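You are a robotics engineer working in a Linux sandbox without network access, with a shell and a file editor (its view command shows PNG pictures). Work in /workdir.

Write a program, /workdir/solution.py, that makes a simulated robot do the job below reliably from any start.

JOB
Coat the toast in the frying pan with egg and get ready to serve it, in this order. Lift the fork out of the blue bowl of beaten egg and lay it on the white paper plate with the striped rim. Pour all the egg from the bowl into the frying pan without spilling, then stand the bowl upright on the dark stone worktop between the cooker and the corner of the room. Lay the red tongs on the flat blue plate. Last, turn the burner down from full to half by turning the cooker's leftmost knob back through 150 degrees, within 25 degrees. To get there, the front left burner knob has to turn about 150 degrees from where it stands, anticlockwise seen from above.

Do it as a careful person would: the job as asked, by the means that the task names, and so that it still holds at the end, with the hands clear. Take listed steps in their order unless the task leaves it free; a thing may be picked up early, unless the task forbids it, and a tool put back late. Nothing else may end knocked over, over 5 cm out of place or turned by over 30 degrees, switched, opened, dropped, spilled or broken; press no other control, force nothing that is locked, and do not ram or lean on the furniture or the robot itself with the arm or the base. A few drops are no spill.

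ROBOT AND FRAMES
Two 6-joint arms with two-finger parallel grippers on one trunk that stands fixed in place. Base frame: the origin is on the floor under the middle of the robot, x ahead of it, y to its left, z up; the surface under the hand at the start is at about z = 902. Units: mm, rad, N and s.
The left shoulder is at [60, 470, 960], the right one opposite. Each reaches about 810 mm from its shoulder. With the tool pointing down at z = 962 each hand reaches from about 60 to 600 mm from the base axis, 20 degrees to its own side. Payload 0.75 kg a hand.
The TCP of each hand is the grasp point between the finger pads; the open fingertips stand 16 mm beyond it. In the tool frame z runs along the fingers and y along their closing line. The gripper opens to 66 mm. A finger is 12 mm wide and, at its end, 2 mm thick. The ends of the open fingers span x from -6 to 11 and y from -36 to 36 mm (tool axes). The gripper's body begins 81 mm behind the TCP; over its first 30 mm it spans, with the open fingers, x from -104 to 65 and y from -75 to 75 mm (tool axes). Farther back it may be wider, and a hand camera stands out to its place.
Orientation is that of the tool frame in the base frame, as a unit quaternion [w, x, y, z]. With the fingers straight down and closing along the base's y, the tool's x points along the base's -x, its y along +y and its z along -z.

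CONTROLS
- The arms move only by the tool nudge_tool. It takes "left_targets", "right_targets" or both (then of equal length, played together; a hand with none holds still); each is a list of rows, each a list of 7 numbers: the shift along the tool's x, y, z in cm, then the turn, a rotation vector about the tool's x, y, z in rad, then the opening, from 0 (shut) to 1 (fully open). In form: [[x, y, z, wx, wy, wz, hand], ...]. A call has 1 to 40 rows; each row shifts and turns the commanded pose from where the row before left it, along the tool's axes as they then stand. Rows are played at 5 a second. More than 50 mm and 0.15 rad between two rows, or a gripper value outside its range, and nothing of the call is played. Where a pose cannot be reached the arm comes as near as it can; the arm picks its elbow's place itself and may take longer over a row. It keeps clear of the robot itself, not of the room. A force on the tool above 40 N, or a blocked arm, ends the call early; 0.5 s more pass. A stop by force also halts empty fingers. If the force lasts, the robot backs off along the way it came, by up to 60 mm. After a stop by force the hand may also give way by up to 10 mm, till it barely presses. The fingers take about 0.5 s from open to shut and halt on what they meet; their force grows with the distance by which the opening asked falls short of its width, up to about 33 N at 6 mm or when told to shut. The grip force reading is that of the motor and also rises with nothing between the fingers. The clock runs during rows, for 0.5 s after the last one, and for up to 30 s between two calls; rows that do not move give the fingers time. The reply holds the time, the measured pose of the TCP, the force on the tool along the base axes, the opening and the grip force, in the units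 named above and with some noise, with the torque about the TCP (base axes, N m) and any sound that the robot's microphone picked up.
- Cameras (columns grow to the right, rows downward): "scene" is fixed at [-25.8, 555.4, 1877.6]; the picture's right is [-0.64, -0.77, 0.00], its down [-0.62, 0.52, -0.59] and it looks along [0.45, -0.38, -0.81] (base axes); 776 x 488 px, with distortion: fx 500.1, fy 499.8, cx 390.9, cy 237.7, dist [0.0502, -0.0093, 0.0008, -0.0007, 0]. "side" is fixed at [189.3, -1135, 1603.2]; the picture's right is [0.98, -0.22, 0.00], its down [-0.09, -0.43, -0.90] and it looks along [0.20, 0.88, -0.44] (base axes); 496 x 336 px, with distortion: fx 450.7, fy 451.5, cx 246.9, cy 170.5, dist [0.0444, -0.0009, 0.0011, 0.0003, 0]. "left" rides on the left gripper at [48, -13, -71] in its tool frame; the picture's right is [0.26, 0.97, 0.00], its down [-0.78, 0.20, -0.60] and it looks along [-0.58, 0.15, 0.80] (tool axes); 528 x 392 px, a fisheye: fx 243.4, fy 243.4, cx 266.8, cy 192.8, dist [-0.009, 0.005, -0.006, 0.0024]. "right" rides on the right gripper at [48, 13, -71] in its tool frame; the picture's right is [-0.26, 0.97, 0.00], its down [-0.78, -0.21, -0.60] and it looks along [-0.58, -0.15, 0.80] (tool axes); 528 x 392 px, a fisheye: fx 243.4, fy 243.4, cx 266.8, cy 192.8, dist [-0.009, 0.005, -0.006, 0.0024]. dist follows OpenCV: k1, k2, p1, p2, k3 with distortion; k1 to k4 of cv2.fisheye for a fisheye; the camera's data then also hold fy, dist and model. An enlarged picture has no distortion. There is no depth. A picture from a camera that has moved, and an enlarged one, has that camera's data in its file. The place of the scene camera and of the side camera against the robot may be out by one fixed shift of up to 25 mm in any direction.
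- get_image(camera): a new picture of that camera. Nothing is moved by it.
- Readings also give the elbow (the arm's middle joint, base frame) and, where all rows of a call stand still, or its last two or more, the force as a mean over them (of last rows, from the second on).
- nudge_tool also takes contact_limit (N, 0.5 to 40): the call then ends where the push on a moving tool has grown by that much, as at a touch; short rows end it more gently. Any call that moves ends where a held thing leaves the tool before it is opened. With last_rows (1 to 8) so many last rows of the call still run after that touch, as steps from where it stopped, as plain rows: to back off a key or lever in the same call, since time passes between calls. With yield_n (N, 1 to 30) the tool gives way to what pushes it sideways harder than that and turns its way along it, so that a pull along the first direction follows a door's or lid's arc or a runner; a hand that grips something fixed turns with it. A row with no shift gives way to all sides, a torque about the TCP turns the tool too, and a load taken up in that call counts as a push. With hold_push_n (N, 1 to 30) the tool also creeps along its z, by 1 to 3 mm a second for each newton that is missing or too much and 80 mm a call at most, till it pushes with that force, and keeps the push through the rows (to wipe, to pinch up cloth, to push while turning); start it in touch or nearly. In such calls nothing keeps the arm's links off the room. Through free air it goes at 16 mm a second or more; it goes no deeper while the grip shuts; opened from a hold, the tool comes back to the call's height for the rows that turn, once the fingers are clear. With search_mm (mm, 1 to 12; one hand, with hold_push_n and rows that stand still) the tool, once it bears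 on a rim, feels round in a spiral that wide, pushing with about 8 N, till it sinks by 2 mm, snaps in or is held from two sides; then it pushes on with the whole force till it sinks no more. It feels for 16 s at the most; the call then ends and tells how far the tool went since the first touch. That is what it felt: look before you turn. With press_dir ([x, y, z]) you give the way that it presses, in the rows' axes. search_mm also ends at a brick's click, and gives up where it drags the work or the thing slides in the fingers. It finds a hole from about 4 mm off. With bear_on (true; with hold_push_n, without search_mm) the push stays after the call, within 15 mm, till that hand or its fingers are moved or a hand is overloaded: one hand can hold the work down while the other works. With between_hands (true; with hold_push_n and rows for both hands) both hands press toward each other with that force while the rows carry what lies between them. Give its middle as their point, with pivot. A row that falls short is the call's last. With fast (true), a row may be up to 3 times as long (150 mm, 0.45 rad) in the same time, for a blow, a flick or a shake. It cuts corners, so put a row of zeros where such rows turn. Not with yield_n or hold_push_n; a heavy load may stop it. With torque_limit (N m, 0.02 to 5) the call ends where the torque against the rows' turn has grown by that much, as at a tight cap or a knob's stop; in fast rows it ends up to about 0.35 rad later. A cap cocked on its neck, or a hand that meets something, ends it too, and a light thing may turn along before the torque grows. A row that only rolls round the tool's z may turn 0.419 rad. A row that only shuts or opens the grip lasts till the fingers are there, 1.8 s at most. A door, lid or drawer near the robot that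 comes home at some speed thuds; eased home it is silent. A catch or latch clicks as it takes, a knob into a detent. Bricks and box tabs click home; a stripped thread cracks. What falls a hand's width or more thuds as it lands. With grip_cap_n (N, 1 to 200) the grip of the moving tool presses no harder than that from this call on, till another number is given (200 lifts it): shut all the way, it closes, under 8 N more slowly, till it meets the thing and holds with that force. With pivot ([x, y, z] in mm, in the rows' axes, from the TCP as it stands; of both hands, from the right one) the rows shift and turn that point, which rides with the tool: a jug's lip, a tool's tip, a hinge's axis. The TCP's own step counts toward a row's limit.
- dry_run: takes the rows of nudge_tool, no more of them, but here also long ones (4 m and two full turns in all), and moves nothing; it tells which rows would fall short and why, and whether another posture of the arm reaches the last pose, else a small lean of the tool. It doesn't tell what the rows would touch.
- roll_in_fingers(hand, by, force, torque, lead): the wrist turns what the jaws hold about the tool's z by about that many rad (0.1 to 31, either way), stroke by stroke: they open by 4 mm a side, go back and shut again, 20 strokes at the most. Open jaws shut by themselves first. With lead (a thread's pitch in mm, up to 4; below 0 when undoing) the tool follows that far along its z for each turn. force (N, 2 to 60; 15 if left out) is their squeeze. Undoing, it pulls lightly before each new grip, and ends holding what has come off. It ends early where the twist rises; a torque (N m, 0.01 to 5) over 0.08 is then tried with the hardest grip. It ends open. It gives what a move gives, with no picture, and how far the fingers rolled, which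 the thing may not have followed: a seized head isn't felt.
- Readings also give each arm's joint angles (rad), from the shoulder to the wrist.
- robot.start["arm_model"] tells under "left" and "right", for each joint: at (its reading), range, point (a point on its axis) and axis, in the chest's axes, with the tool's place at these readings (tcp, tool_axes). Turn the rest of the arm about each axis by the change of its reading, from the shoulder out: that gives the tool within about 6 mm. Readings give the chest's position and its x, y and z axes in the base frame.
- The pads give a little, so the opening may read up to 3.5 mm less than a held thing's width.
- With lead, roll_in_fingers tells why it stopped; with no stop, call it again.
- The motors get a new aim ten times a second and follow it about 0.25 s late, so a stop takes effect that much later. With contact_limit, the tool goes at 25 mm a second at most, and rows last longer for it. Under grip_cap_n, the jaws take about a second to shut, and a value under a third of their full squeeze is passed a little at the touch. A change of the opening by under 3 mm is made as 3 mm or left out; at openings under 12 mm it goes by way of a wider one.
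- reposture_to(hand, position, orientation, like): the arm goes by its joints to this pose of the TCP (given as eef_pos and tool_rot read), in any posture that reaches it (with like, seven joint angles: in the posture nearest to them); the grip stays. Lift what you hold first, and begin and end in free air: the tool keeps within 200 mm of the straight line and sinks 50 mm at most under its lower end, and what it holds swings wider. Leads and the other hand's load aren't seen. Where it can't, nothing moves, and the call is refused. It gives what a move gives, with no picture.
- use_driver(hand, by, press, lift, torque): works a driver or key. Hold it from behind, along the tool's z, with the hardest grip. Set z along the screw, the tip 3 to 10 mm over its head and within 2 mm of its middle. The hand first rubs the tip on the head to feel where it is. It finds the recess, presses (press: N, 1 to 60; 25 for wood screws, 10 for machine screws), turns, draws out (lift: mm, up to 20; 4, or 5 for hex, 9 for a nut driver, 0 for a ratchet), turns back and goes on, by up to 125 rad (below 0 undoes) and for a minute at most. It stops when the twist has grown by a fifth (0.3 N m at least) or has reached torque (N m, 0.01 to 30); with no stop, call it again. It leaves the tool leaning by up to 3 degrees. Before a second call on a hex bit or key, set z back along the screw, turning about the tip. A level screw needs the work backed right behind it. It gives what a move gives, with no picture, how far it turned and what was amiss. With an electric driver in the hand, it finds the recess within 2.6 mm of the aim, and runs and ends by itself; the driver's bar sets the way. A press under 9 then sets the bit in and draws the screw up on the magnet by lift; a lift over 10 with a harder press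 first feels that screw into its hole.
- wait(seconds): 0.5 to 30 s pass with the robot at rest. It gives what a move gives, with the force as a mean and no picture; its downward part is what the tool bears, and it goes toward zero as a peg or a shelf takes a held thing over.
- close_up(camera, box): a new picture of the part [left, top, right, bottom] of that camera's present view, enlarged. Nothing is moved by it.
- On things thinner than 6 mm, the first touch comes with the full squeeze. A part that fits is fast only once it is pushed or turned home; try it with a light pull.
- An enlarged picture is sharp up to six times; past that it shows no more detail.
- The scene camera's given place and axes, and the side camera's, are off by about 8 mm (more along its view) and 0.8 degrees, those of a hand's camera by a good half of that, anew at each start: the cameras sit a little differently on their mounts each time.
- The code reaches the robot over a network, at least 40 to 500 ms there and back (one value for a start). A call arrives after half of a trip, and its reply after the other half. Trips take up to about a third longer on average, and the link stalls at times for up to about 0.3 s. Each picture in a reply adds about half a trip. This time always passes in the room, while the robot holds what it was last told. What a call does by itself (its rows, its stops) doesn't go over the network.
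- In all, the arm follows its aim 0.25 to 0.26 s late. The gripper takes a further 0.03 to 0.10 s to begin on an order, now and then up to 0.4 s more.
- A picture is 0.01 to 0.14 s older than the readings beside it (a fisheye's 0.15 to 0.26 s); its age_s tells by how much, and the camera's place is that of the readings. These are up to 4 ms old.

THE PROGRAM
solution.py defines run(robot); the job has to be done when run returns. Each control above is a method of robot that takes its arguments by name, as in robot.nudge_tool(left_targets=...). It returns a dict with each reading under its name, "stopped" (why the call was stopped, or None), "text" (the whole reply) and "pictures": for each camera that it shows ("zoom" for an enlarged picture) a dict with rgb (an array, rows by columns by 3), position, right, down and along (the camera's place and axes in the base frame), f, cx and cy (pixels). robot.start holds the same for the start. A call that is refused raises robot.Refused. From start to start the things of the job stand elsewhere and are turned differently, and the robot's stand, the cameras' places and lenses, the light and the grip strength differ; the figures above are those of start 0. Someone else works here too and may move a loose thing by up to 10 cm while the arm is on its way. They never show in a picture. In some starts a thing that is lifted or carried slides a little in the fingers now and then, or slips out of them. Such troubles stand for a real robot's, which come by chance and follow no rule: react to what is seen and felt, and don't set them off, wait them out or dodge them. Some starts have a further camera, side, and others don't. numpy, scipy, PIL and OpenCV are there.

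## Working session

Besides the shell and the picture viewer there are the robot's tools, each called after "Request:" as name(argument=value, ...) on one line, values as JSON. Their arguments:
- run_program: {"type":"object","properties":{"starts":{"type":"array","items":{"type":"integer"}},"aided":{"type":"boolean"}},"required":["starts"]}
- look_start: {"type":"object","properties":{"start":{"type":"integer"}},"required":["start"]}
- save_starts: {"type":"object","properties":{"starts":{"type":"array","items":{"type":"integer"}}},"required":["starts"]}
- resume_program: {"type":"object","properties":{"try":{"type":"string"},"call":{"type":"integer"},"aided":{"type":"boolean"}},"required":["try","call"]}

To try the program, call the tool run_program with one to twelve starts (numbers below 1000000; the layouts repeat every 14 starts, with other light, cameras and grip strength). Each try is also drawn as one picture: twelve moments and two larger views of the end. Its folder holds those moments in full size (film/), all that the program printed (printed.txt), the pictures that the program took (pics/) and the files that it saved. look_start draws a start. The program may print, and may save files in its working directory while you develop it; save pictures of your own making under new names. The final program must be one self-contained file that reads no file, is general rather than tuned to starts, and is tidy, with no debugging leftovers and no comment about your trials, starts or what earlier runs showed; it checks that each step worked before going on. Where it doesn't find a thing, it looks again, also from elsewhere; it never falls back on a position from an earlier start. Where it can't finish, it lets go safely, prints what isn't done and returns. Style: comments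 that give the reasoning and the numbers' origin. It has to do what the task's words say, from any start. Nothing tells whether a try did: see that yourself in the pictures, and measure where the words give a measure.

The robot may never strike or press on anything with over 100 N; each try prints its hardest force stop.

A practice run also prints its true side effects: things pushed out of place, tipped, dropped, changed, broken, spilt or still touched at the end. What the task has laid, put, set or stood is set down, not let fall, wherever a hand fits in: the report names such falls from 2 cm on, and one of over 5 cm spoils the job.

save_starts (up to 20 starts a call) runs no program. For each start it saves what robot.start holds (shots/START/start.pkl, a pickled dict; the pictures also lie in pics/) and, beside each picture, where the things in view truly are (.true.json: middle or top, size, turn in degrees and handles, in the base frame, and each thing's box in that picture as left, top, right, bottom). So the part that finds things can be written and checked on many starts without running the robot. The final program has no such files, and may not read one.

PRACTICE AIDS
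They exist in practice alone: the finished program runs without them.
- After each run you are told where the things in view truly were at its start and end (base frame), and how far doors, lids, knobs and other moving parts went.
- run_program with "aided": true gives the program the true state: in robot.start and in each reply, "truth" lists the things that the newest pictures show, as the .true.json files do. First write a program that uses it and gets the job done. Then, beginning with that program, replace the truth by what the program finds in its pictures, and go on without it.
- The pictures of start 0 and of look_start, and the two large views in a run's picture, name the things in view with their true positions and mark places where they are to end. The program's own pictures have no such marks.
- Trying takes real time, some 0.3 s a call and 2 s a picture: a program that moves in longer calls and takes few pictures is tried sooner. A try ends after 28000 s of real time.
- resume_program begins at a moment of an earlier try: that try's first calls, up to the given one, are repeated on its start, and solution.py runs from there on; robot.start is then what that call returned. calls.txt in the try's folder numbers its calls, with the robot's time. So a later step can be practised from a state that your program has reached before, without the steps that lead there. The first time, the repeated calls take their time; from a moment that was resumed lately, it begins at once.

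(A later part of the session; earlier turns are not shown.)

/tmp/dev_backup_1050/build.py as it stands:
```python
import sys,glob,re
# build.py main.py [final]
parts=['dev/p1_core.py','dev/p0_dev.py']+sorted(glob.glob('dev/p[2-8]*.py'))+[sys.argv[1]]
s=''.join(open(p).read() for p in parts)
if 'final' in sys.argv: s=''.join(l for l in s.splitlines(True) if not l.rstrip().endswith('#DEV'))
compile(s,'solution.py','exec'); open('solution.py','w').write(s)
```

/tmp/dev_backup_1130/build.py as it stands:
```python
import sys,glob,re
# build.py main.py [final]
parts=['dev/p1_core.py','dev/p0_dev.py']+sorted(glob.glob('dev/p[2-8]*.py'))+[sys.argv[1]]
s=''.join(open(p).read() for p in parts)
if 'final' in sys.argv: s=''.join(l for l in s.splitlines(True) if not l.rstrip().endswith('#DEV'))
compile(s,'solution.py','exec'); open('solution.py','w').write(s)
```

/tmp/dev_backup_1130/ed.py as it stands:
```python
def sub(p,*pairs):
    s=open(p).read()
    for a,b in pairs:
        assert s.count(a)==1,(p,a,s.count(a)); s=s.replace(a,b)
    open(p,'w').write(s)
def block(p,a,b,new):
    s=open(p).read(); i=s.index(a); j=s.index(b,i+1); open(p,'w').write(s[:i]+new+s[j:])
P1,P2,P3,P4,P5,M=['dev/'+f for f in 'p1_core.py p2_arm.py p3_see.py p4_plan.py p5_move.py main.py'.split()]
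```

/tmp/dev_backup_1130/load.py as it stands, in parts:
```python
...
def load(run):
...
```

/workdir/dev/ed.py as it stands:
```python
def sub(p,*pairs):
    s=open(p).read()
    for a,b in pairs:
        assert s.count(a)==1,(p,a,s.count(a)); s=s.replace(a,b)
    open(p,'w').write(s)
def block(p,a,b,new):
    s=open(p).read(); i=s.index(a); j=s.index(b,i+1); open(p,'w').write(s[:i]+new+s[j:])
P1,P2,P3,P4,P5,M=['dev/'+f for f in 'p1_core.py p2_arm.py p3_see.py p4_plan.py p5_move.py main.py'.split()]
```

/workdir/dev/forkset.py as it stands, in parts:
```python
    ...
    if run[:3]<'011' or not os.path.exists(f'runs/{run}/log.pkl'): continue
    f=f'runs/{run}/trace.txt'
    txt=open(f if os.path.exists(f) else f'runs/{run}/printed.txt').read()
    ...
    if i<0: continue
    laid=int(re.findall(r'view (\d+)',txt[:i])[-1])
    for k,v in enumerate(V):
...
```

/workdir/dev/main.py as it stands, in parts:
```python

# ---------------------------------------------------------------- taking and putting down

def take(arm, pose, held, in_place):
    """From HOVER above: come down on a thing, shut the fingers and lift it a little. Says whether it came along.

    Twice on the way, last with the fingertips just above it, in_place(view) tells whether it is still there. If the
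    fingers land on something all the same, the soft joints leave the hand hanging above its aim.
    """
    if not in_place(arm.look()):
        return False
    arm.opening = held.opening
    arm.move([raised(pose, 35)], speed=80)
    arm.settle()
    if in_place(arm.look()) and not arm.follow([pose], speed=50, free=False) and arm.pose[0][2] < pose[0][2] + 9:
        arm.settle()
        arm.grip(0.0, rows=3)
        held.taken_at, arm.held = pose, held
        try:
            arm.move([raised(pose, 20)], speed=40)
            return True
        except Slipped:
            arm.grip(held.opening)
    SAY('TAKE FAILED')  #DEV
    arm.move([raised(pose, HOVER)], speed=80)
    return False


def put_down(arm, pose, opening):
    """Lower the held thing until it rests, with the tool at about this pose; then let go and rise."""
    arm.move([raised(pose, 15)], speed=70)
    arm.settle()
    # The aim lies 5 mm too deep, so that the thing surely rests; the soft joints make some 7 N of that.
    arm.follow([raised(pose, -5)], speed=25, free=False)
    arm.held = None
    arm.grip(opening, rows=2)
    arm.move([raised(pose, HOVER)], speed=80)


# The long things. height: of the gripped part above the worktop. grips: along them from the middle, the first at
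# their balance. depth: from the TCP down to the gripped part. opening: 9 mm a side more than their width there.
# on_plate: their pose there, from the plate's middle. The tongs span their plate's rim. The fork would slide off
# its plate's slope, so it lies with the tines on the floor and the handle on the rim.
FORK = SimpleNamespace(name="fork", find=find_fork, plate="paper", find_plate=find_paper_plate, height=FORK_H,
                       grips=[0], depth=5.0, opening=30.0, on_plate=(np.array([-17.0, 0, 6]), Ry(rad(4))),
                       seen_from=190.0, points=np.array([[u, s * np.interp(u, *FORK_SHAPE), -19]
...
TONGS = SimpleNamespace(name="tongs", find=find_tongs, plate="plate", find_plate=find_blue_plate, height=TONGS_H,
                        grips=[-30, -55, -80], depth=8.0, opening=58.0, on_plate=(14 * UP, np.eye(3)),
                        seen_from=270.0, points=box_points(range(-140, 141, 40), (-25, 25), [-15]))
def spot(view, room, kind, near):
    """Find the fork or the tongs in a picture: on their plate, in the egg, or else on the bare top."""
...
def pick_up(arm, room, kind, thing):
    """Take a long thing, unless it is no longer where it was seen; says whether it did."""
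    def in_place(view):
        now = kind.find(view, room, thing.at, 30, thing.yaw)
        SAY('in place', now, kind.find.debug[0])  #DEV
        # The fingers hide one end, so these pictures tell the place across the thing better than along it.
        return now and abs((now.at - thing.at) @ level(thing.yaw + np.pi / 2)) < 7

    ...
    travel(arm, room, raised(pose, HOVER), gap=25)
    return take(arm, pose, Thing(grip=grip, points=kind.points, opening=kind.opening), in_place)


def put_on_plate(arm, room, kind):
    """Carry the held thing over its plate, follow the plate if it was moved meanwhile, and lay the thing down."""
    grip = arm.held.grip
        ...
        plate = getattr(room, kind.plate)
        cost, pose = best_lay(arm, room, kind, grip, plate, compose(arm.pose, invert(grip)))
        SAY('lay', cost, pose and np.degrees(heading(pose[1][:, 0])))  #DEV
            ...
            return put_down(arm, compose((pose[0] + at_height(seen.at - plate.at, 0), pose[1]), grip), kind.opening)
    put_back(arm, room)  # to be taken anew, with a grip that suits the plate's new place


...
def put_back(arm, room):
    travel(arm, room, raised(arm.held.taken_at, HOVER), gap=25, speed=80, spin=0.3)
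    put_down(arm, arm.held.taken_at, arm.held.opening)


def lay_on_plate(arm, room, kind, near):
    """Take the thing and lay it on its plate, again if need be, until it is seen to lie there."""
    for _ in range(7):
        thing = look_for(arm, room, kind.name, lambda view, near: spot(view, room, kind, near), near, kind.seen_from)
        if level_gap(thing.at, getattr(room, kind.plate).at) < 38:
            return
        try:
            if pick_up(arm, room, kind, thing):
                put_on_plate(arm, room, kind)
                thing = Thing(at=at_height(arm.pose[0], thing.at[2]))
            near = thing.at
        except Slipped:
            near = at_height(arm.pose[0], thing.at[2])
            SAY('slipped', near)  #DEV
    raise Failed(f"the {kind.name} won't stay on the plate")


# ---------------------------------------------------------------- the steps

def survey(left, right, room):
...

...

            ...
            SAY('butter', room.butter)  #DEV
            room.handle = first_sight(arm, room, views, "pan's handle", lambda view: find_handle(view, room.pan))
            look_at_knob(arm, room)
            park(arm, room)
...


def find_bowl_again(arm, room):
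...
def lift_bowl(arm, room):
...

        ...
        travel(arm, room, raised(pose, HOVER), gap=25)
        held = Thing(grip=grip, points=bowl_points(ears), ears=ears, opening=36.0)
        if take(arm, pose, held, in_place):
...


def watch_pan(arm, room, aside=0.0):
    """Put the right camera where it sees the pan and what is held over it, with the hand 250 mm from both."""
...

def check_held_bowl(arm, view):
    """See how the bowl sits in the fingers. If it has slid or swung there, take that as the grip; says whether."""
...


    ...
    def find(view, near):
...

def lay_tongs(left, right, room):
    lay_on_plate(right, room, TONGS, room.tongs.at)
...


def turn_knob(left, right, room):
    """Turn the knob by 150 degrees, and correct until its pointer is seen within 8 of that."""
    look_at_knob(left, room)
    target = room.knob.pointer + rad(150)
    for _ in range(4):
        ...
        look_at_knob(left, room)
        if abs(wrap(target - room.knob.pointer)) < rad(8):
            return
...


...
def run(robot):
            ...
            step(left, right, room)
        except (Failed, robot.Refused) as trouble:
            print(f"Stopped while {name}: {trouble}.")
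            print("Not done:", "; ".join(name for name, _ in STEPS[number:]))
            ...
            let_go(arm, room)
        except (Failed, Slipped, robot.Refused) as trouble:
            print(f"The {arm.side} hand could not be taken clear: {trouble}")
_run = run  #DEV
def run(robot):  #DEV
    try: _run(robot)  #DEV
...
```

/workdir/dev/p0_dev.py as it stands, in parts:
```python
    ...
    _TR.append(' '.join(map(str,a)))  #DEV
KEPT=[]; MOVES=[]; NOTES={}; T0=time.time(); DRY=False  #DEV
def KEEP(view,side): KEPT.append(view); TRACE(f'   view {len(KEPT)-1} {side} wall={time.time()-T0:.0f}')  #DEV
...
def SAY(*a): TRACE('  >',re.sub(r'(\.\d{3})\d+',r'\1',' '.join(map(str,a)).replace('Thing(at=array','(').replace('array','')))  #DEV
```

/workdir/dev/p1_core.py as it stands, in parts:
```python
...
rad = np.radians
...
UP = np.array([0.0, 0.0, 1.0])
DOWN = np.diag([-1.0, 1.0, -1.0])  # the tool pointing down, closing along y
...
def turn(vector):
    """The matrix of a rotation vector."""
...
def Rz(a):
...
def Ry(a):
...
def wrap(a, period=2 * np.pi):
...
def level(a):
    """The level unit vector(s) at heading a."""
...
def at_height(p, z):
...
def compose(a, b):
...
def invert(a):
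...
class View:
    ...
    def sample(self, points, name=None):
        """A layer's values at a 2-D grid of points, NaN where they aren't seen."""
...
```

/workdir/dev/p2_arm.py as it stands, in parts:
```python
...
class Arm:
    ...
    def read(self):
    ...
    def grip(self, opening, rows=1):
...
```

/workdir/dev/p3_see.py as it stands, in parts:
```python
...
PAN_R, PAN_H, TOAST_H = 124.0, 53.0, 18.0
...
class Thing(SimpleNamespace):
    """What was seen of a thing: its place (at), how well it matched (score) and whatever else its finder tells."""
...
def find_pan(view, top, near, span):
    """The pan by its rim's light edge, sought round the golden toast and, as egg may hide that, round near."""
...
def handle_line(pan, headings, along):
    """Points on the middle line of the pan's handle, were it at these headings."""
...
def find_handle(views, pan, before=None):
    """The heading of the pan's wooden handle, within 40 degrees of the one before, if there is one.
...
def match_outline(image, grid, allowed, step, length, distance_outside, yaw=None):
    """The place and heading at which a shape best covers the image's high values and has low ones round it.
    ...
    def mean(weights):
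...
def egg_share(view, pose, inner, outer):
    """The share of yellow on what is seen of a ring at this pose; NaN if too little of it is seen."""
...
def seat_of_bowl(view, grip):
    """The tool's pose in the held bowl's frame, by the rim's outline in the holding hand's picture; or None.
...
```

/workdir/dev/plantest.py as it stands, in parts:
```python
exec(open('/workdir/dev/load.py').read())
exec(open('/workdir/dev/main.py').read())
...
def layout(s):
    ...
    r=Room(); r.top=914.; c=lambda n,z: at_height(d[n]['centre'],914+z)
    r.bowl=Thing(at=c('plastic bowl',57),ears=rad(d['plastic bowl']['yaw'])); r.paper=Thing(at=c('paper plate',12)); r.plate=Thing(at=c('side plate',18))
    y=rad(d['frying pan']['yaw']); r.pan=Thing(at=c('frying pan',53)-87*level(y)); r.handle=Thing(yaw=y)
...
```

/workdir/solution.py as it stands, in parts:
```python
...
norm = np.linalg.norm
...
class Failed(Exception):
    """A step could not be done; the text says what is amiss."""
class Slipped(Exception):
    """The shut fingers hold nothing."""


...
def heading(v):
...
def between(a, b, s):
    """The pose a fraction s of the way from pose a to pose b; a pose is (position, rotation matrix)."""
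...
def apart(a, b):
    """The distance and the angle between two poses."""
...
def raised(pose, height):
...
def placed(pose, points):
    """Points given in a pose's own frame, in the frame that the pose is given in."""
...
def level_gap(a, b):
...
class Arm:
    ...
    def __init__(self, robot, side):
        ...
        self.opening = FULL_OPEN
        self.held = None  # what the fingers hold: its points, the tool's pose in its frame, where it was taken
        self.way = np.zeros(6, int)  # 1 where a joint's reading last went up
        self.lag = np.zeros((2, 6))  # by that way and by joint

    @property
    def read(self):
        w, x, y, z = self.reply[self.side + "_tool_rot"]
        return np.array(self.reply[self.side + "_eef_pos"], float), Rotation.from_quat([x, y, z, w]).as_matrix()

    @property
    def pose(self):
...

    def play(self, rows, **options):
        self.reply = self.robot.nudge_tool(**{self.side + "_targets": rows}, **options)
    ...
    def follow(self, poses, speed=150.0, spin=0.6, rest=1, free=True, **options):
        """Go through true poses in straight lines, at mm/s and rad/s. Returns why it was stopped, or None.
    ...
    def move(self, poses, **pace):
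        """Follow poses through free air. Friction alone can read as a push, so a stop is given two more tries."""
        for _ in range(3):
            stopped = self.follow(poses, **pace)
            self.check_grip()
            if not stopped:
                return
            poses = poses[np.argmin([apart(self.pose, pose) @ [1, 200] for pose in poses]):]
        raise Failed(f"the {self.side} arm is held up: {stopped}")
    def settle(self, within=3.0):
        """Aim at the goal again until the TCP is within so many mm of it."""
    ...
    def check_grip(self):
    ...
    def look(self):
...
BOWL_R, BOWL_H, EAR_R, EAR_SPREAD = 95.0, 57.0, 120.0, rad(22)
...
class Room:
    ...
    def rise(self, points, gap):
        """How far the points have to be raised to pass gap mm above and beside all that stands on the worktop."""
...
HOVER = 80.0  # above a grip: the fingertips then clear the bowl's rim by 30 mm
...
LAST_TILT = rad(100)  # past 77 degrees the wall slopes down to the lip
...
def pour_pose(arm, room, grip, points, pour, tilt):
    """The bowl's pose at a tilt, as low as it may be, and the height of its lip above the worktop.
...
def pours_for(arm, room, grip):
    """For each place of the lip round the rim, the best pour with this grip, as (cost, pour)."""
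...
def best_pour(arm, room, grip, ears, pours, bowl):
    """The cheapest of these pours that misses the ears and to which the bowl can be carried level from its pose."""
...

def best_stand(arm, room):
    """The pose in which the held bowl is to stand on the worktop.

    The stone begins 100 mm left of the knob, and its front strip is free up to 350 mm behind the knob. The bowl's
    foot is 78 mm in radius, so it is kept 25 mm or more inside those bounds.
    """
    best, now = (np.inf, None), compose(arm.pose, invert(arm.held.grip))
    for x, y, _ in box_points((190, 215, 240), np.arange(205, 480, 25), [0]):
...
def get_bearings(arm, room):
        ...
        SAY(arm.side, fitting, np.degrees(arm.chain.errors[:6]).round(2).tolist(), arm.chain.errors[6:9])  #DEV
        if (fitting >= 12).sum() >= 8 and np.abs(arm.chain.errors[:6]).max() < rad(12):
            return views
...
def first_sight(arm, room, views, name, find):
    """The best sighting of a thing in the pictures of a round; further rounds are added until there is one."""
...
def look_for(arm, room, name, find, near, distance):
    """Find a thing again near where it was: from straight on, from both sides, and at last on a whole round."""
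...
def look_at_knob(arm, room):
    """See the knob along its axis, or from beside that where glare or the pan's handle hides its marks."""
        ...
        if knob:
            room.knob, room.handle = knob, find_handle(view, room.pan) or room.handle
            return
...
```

View /tmp/m.png

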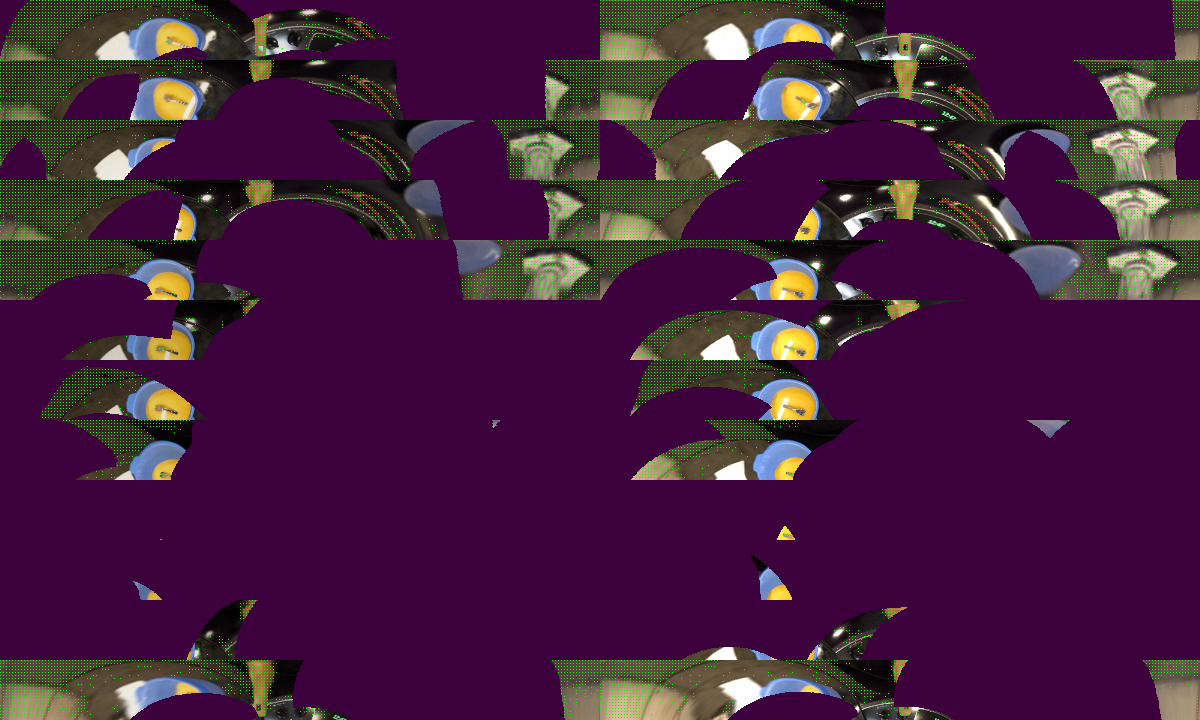

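```bash
cd /workdir; cat > /tmp/e.py <<'E'
exec(open('/workdir/dev/ed.py').read())
block(P3,'def find_handle(','def match_outline(','''def find_handle(views, pan, before=None):
    """The heading of the pan's handle, a bar that is redder than both its flanks; near the one before, if given."""
    angles = np.arange(0, 2 * np.pi, rad(0.5))
    line, aside = handle_line(pan, angles, np.arange(140, 280, 4.0)) + 4 * UP, level(angles + np.pi / 2)[:, None]
    total, seen = 0, 0
    for view in views:
        left, middle, right = (view.sample(line + s * aside, "b-r") for s in (-24, 0, 24))
        ridge = np.clip((np.minimum(left, right) - middle) / 0.12, -1, 1)
        total, seen = total + np.nan_to_num(ridge), seen + np.isfinite(ridge)
    wood = ndimage.gaussian_filter1d((total / np.maximum(seen, 1)).mean(1), 4, mode="wrap")
    if before:
        wood[np.abs(wrap(angles - before.yaw)) > rad(40)] = 0
    find_handle.debug = wood  #DEV
    return Thing(yaw=angles[wood.argmax()], score=wood.max()) if wood.max() > 0.3 else None


''')
E
python3 /tmp/e.py; cat > /tmp/d.py <<'E'
exec(open('/workdir/dev/load.py').read())
old=lambda lean,flip:(np.array([87,12*np.sin(lean),-12]),Ry(rad(13))@turn([lean,0,0])@Rz(np.pi/2+flip)@DOWN)
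np.set_printoptions(precision=2)
def H(views,pan):
    find_handle(views,pan); w=find_handle.debug.copy(); k=w.argmax(); m=w.max(); w[np.abs(wrap((np.arange(720)-k)*rad(.5)))<0.3]=0
    return f'{k/2}:{m:.2f}/{w.max():.2f}'
for run in sorted(glob.glob('runs/01[34]*')):
    run=run[5:]; txt=open(f'runs/{run}/trace.txt').read(); V,d=load(run)
    at=np.array(eval(re.findall(r'> pan \(\(\[(.*?)\]',txt)[0])); pan=Thing(at=at)
    p=find_pan(V[11],at[2]-PAN_H,at,130)
    out=[H(V[:11],pan),H(V[11:12],pan),p and (p.at-at).round()]
    if '> egg' in txt:
        k=int(re.findall(r'view (\d+)',txt[:txt.find('> right sees')])[-1]); out.append(H([V[k]],find_pan(V[k],at[2]-PAN_H,at,50)))
        p=find_pan(V[-1],at[2]-PAN_H,at,130); out.append(p and (p.at-at).round())
        k=int(re.findall(r'view (\d+)',txt[:txt.find('> egg ')])[-1]); lean=np.arcsin(float(re.findall(r'rim grip.*87\. +(\S+)',txt)[0])/12)
        g=old(lean,0); s=seat_of_bowl(V[k],g); out.append(seat_of_bowl.debug[1:])
        if s:
            b=compose(V[k].tool,invert(s)); out.append(np.array([egg_share(V[k],compose(b,(-50*UP,np.eye(3))),0,76),egg_share(V[k-1],(at_height(at,926),np.eye(3)),74,94)]))
            if V[k].__dict__.get('truth'): t=[t for t in V[k].truth if t['name']=='plastic bowl'][0]; out+=[(b[0]-28*b[1][:,2]-t['centre']).round(),round(np.degrees(np.arccos(b[1][2,2]))),t['tilt']]
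    print(run,*out)
E
python3 /tmp/d.py | sed 's/array//g' | tr -s ' '
```

```text
013_start0 182.5:0.64/0.04 95.0:0.03/0.02 [-9. -3. 5.]
013_start1 156.5:0.69/0.03 155.5:0.66/0.02 [-11. -2. 7.] 153.0:0.57/0.12 [-9. -2. 5.] (([-0.43, 1.7 , 7.1 ]), 47, 58) [1. 0.]
013_start2 155.5:0.69/0.03 154.0:0.62/0.03 [-8. -1. 5.]
013_start4 155.5:0.66/0.00 154.0:0.63/0.00 [-7. -1. 4.] 154.5:0.56/0.08 [-7. -1. 6.] (([-0.47, 3.89, 8. ]), 48, 59) [1. 0.]
013_start5 155.0:0.64/0.00 153.5:0.62/0.01 [-4. -1. 3.] 34.0:0.07/0.04 [-6. -1. 5.] (([0.81, 2.49, 7. ]), 43, 61) [1. 0.]
013_start6 156.0:0.67/0.01 155.5:0.67/0.02 [-14. -0. 7.] 156.5:0.58/0.11 None (([0.63, 2.82, 7.6 ]), 48, 60) [1. 0.]
013_start7 156.0:0.70/0.00 155.0:0.69/0.02 [-9. -2. 4.] 155.5:0.53/0.07 None (([1.96, 3.01, 8.77]), 48, 59) [1. 0.]
013_start8 155.5:0.66/0.00 154.5:0.66/0.06 [-10. -1. 6.]
014_start0 182.5:0.64/0.03 95.5:0.02/0.02 [-7. -1. 3.] 179.5:0.50/0.20 None (([-1.27, 6.35, 11.29]), 48, 65) [0. 0.76] [ 6. -0. 5.] 7 8
014_start10 154.5:0.60/0.00 152.0:0.61/0.03 [-3. -0. 3.] 153.5:0.56/0.08 [1. 1. 3.] (([ 3.28, 6.03, 11.22]), 50, 66) [0. 0.96] [-3. -3. 0.] 5 6
014_start11 154.5:0.65/0.00 153.0:0.62/0.01 [-5. -1. 3.] 155.0:0.54/0.05 [-5. -1. 4.] (([-2.08, 1.54, 4.99]), 45, 58) [0. 0.91] [-7. -1. 6.] 8 6
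014_start13 156.0:0.68/0.00 154.5:0.65/0.02 [-7. -2. 5.] 154.0:0.56/0.09 [-7. -1. 5.] (([1.36, 4.38, 8.87]), 47, 59) [0. 0.95] [ 8. -1. 3.] 4 6
014_start3 155.5:0.66/0.00 155.5:0.65/0.01 [-11. -2. 6.] 154.5:0.47/0.14 None (([-1.75, 4.67, 10.1 ]), 44, 55) [0. 0.8] [ 6. -2. 5.] 5 6
014_start8 155.5:0.66/0.00 154.5:0.66/0.06 [-6. -1. 4.] 153.0:0.55/0.07 [-7. -1. 5.] (([ 2.23, 8.24, 11.96]), 36, 47) [0. 0.82] [3. 1. 5.] 8 9
```

```bash
cd /workdir; cat > /tmp/e.py <<'E'
exec(open('/workdir/dev/ed.py').read())
sub(P1,('''    """The shut fingers hold nothing."""''','''    """The shut fingers hold nothing any more; the argument is where the thing's middle last was."""'''))
sub(P2,('''            stopped = self.follow(poses, **pace)
            self.check_grip()
''','''            stopped = self.follow(poses, **pace)
            if stopped and self.held:  # if the load has left, the fingers need a moment to show it
                self.grip(0.0, rows=2)
            self.check_grip()
'''),
('''            self.held = None
            raise Slipped
''','''            last, self.held = self.load[0], None
            raise Slipped(last)
'''),
('''    def play(self''','''    @property
    def load(self):
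        """The pose of the held thing."""
        return compose(self.pose, invert(self.held.grip))

    def play(self'''))
sub(P4,('compose(arm.pose, invert(arm.held.grip))','arm.load'))
sub(P5,('find_handle(view, room.pan) or room.handle','find_handle([view], room.pan, room.handle) or room.handle'))
sub(M,('''        held.taken_at, arm.held = pose, held
        try:
            arm.move([raised(pose, 20)], speed=40)
            return True
        except Slipped:
            arm.grip(held.opening)
''','''        if held.widths[0] < arm.width < held.widths[1]:
            held.taken_at, arm.held = pose, held
            arm.move([raised(pose, 20)], speed=40)
            return True
        arm.grip(held.opening, rows=2)
'''),
('opening: 9 mm a side more than their width there.\n','opening: 9 mm a side more than their width there.\n# widths: between which the shut fingers read when they hold them.\n'),
('grips=[0], depth=5.0, opening=30.0,','grips=[0], depth=5.0, opening=30.0, widths=(2, 14),\n                      '),
('depth=8.0, opening=58.0,','depth=8.0, opening=58.0, widths=(7, 40),\n                       '),
('points=kind.points, opening=kind.opening)','points=kind.points, opening=kind.opening, widths=kind.widths)'),
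('compose(arm.pose, invert(grip)))','arm.load)'),
('''            room.handle = first_sight(arm, room, views, "pan's handle", lambda view: find_handle(view, room.pan))
''','''            room.handle = first_sight(arm, room, views, "pan's handle", lambda view: find_handle([view], room.pan))
'''),
('ears=ears, opening=36.0)','ears=ears, opening=36.0, widths=(1.5, 9))'))
block(M,'def lay_on_plate(','# ------------------------------------------------------------','''def lay_on_plate(arm, room, kind, near):
    """Take the thing and lay it on its plate, again if need be, until it is seen to lie there."""
    for tries_left in range(7, -1, -1):
        thing = look_for(arm, room, kind.name, lambda view, near: spot(view, room, kind, near), near, kind.seen_from)
        if level_gap(thing.at, getattr(room, kind.plate).at) < 48:  # about half the plate's radius
            return
        if not tries_left:
            raise Failed(f"the {kind.name} won't stay on the plate")
        near = thing.at
        try:
            if pick_up(arm, room, kind, thing):
                near = at_height(put_on_plate(arm, room, kind), near[2])
        except Slipped as slip:
            near = at_height(slip.args[0], near[2])
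            SAY('slipped', near)  #DEV


''')
sub(M,('''    """Carry the held thing over its plate, follow the plate if it was moved meanwhile, and lay the thing down."""''',
'''    """Carry the held thing over its plate, follow the plate if that was moved, and lay it down. Returns where."""'''),
('    put_back(arm, room)  # to be','    return put_back(arm, room)  # to be'),
('    put_down(arm, arm.held.taken_at','    return put_down(arm, arm.held.taken_at'),
('''then let go and rise."""''','''let go, rise, and tell where."""'''),
('''    arm.held = None
    arm.grip(opening, rows=2)
    arm.move([raised(pose, HOVER)], speed=80)
''','''    arm.check_grip()
    where, arm.held = arm.load[0], None
    arm.grip(opening, rows=2)
    arm.move([raised(pose, HOVER)], speed=80)
    return where
'''))
block(M,'def check_held_bowl(','def lay_tongs(','''def check_seat(arm):
    """See how the bowl sits in the fingers, and take that as the grip. Says whether it has turned there."""
    grip = seat_of_bowl(arm.look(), arm.held.grip)
    SAY('seat', grip is not None, getattr(seat_of_bowl, 'debug', None))  #DEV
    turned = grip is not None and apart(grip, arm.held.grip)[1] > rad(4)  # the fit is good to about 2 degrees
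    if turned:
        arm.held.grip = grip
    return turned


def carry_to_pan(left, right, room):
    """Bring the bowl level to where the pour starts, until neither the pan nor the grip is seen to have changed."""
    check_seat(left)
    for aside in 0.0, 0.0, -0.4, 0.3, 0.0:
        held, bowl = left.held, left.load
        cost, pour = best_pour(left, room, held.grip, held.ears, pours_for(left, room, held.grip),
                               (at_height(bowl[0], room.top + BOWL_H + HOVER), Rz(heading(bowl[1][:, 0]))))
        SAY('pour', cost, pour and (np.degrees(pour[:2]), pour[2]))  #DEV
        if cost == np.inf:
            return None
        start = pour_pose(left, room, held.grip, held.points, pour, 0.0)[0]
        travel(left, room, compose(start, held.grip), gap=24, speed=70, spin=0.3)  # slowly: the egg mustn't slop
        left.settle(5)
        view = watch_pan(right, room, aside) if aside else right.look()
        turned, pan = check_seat(left), find_pan(view, room.top, room.pan.at, 130)
        SAY('pan', pan)  #DEV
        if pan and level_gap(pan.at, room.pan.at) > 15:
            room.pan, room.handle = pan, find_handle([view], pan, room.handle) or room.handle
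        elif pan and not turned:
            return pour
    raise Failed("the pan is not to be seen")


def tip_bowl(arm, room, pour):
    """Tip the bowl about its lip, let it run out, and tip it back."""
    def poses(tilts):
        return [compose(pour_pose(arm, room, arm.held.grip, arm.held.points, pour, tilt)[0], arm.held.grip)
                for tilt in tilts]

    tilts = np.linspace(0, LAST_TILT, 19)
    if DRY: tilts = tilts / 12  #DEV
    # In stages, so that the joints' lag and the bowl's seat are learned afresh; the slow pace keeps the stream thin.
    for stage in np.array_split(tilts[1:], 5):
        arm.move(poses(stage), speed=60, spin=0.16, rest=0)
        check_seat(arm)
    arm.move(poses(tilts[-1:]), speed=60, spin=0.16, rest=10)
    arm.move(poses(tilts[-2::-2]), speed=100, spin=0.5)
    check_seat(arm)


def find_pan_again(arm, room):
    room.pan = look_for(arm, room, "pan", lambda view, near: find_pan(view, room.top, near, 150), room.pan.at, 280)


def agree_on_pan(left, right, room):
    """Both cameras look at the pan; what they differ by is how far the right arm's frame is off from the left's."""
    for aside in 0.0, -0.4, 0.3:
        find_pan_again(left, room)
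        view = watch_pan(right, room, aside)
        pan = find_pan(view, room.top, room.pan.at, 150)
        SAY('right sees pan', pan)  #DEV
        if pan and norm(pan.at - room.pan.at) < 25:
            right.chain.shift = right.chain.shift + room.pan.at - pan.at
            room.handle = find_handle([view], pan, room.handle) or room.handle
            return
    raise Failed("the cameras don't agree on the pan")


def bowl_near(room, place):
    room.bowl = Thing(at=at_height(place, room.top + BOWL_H), ears=0.0)


def pour_egg(left, right, room):
    """Pour until the bowl's floor is seen bare and the pan's floor yellow round the toast."""
    agree_on_pan(left, right, room)
    for _ in range(4):
        try:
            if not left.held:
                lift_bowl(left, room)
            pour = carry_to_pan(left, right, room)
            if not pour:  # the pan was moved to where this grip doesn't reach
                stand_bowl(left, right, room)
                continue
            tip_bowl(left, room, pour)
        except Slipped as slip:
            bowl_near(room, slip.args[0])
            continue
        in_bowl = egg_share(left.look(), compose(left.load, (-50 * UP, np.eye(3))), 0, 76)
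        in_pan = egg_share(right.look(), (at_height(room.pan.at, room.top + 12), np.eye(3)), 74, 94)
        SAY('egg', in_bowl, in_pan)  #DEV
        if DRY: return  #DEV
        if in_bowl < 0.1 and in_pan > 0.2:
            return
    raise Failed("the egg isn't all in the pan")


def stand_bowl(left, right, room):
    """Stand the bowl on the worktop, again if need be, until its rim is seen there, level and at its height."""
    for _ in range(3):
        try:
            if not left.held:
                lift_bowl(left, room)
            pose = compose(best_stand(left, room), left.held.grip)
            SAY('stand', compose(pose, invert(left.held.grip))[0])  #DEV
            travel(left, room, raised(pose, 50), gap=24, speed=90, spin=0.4)
            if check_seat(left):
                pose = compose(best_stand(left, room), left.held.grip)
                travel(left, room, raised(pose, 50), gap=24, speed=90, spin=0.4)
            bowl_near(room, put_down(left, pose, left.held.opening))
        except Slipped as slip:
            bowl_near(room, slip.args[0])
        find_bowl_again(left, room)
        if room.bowl.at[1] > room.knob.at[1] + STONE_FROM + FOOT_R and abs(room.bowl.at[2] - room.top - BOWL_H) < 10:
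            return
    raise Failed("the bowl doesn't stand on the worktop")


''')
sub(M,('''    look_at_knob(left, room)
    target''','''    find_pan_again(left, room)  # its handle is close to the knob
    look_at_knob(left, room)
    target'''),('seen within 8 of that','seen within 12 of that'),('< rad(8):','< rad(12):'),
('except (Failed, robot.Refused) as trouble:\n            print(f"Stopped','except (Failed, Slipped, robot.Refused) as trouble:\n            print(f"Stopped'),
('''_run = run  #DEV
''','''_travel = travel; _dropped = set()  #DEV
def travel(arm, room, goal, **k):  #DEV
    if DROP and arm.held and arm.held.opening != 36 and arm.side not in _dropped:  #DEV
        _dropped.add(arm.side); f = 0.1 + 0.8 * (abs(arm.robot.start['left_ft_force'][0] * 7.3 + arm.robot.start['right_ft_force'][2] * 3.1 + arm.chain.mirror * .2) % 1)  #DEV
        mid = between(raised(arm.pose, 30), goal, f); _travel(arm, room, raised(mid, max(0, room.rise(placed(compose(mid, invert(arm.held.grip)), arm.held.points), 25))), **k)  #DEV
        SAY('DROP', f, arm.load[0]); arm.grip(50.0, rows=3); arm.grip(0.0, rows=3); arm.check_grip()  #DEV
    return _travel(arm, room, goal, **k)  #DEV
_run = run  #DEV
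'''))
sub(P4,('''    The stone begins 100 mm left of the knob, and its front strip is free up to 350 mm behind the knob. The bowl's
    foot is 78 mm in radius, so it is kept 25 mm or more inside those bounds.
''','''    The stone's front strip is free up to 350 mm behind the knob. The bowl's foot is kept 25 mm or more inside it.
'''),('def best_stand(','STONE_FROM, FOOT_R = 100.0, 78.0  # the stone begins so far left of the knob; the radius of the bowl\'s foot\n\n\ndef best_stand('))
s=open('dev/p0_dev.py').read().replace('DRY=False','DRY=True; DROP=True'); open('dev/p0_dev.py','w').write(s)
E
python3 /tmp/e.py; python3 dev/build.py dev/main.py; python3 -m pyflakes solution.py 2>&1 | head; python3 dev/plantest.py | grep -c stand; grep -n "def lift_bowl" -A18 dev/main.py
```

```text
python3.13: No module named pyflakes
14
184:def lift_bowl(arm, room):
185-    def in_place(view):
186-        now = bowl_roughly(view, room.top, room.bowl.at, 40)
187-        SAY('bowl now', now)  #DEV
188-        return now is not None and level_gap(now, room.bowl.at) < 13
189-
190-    for _ in range(5):
191-        find_bowl_again(arm, room)
192-        yaw, grip = best_rim_grip(arm, room)
193-        pose, ears = compose((room.bowl.at, Rz(yaw)), grip), room.bowl.ears - yaw
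194-        travel(arm, room, raised(pose, HOVER), gap=25)
195-        held = Thing(grip=grip, points=bowl_points(ears), ears=ears, opening=36.0, widths=(1.5, 9))
196-        if take(arm, pose, held, in_place):
197-            room.bowl = None
198-            return
199-    raise Failed("the bowl can't be gripped")
200-
201-
202-def watch_pan(arm, room, aside=0.0):
```

```bash
cd /workdir; cat > /tmp/e.py <<'E'
exec(open('/workdir/dev/ed.py').read())
sub(P2,('''            raise Slipped(last)
''','''            self.follow([raised(self.pose, 40)])  # clear of it before the fingers open
            raise Slipped(last)
'''))
E
python3 /tmp/e.py; cat > dev/lint.py <<'E'
import symtable,builtins,ast,sys,re
src=open('/workdir/solution.py').read(); top=symtable.symtable(src,'s','exec')
G={s.get_name() for s in top.get_symbols() if s.is_assigned() or s.is_imported() or s.is_namespace()}
used=set()
def walk(t):
    for s in t.get_symbols():
        if s.is_referenced() and (s.is_global() or t is top):
            used.add(s.get_name())
            if s.get_name() not in G and not hasattr(builtins,s.get_name()): print('undefined',s.get_name(),'in',t.get_name())
        elif t.get_type()=='function' and s.is_local() and not s.is_referenced() and not s.get_name().startswith(('_','.')) and not any(s.get_name() in c.get_frees() for c in t.get_children() if c.get_type()=='function'): print('unused local',s.get_name(),'in',t.get_name())
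    for c in t.get_children(): walk(c)
walk(top); print('unused globals',sorted(G-used))
print('long',[i+1 for i,l in enumerate(src.split('\n')) if len(l)>120 and '#DEV' not in l])
E
python3 dev/build.py dev/main.py; python3 dev/lint.py
```

```text
unused local ys in box_points
unused local zs in box_points
unused local R in joint_error
unused local self in passes_end
unused local a in way_margin
unused local b in way_margin
unused local b in lambda
unused local g in lambda
unused local room in find_tongs
unused local lip_at in pours_for
unused local line in best_turn
unused local contact in best_turn
unused local p in genexpr
unused local R in genexpr
unused local right in lay_fork
unused local right in stand_bowl
unused local left in lay_tongs
unused local right in turn_knob
unused globals ['ys', 'z']
long [1459]
```

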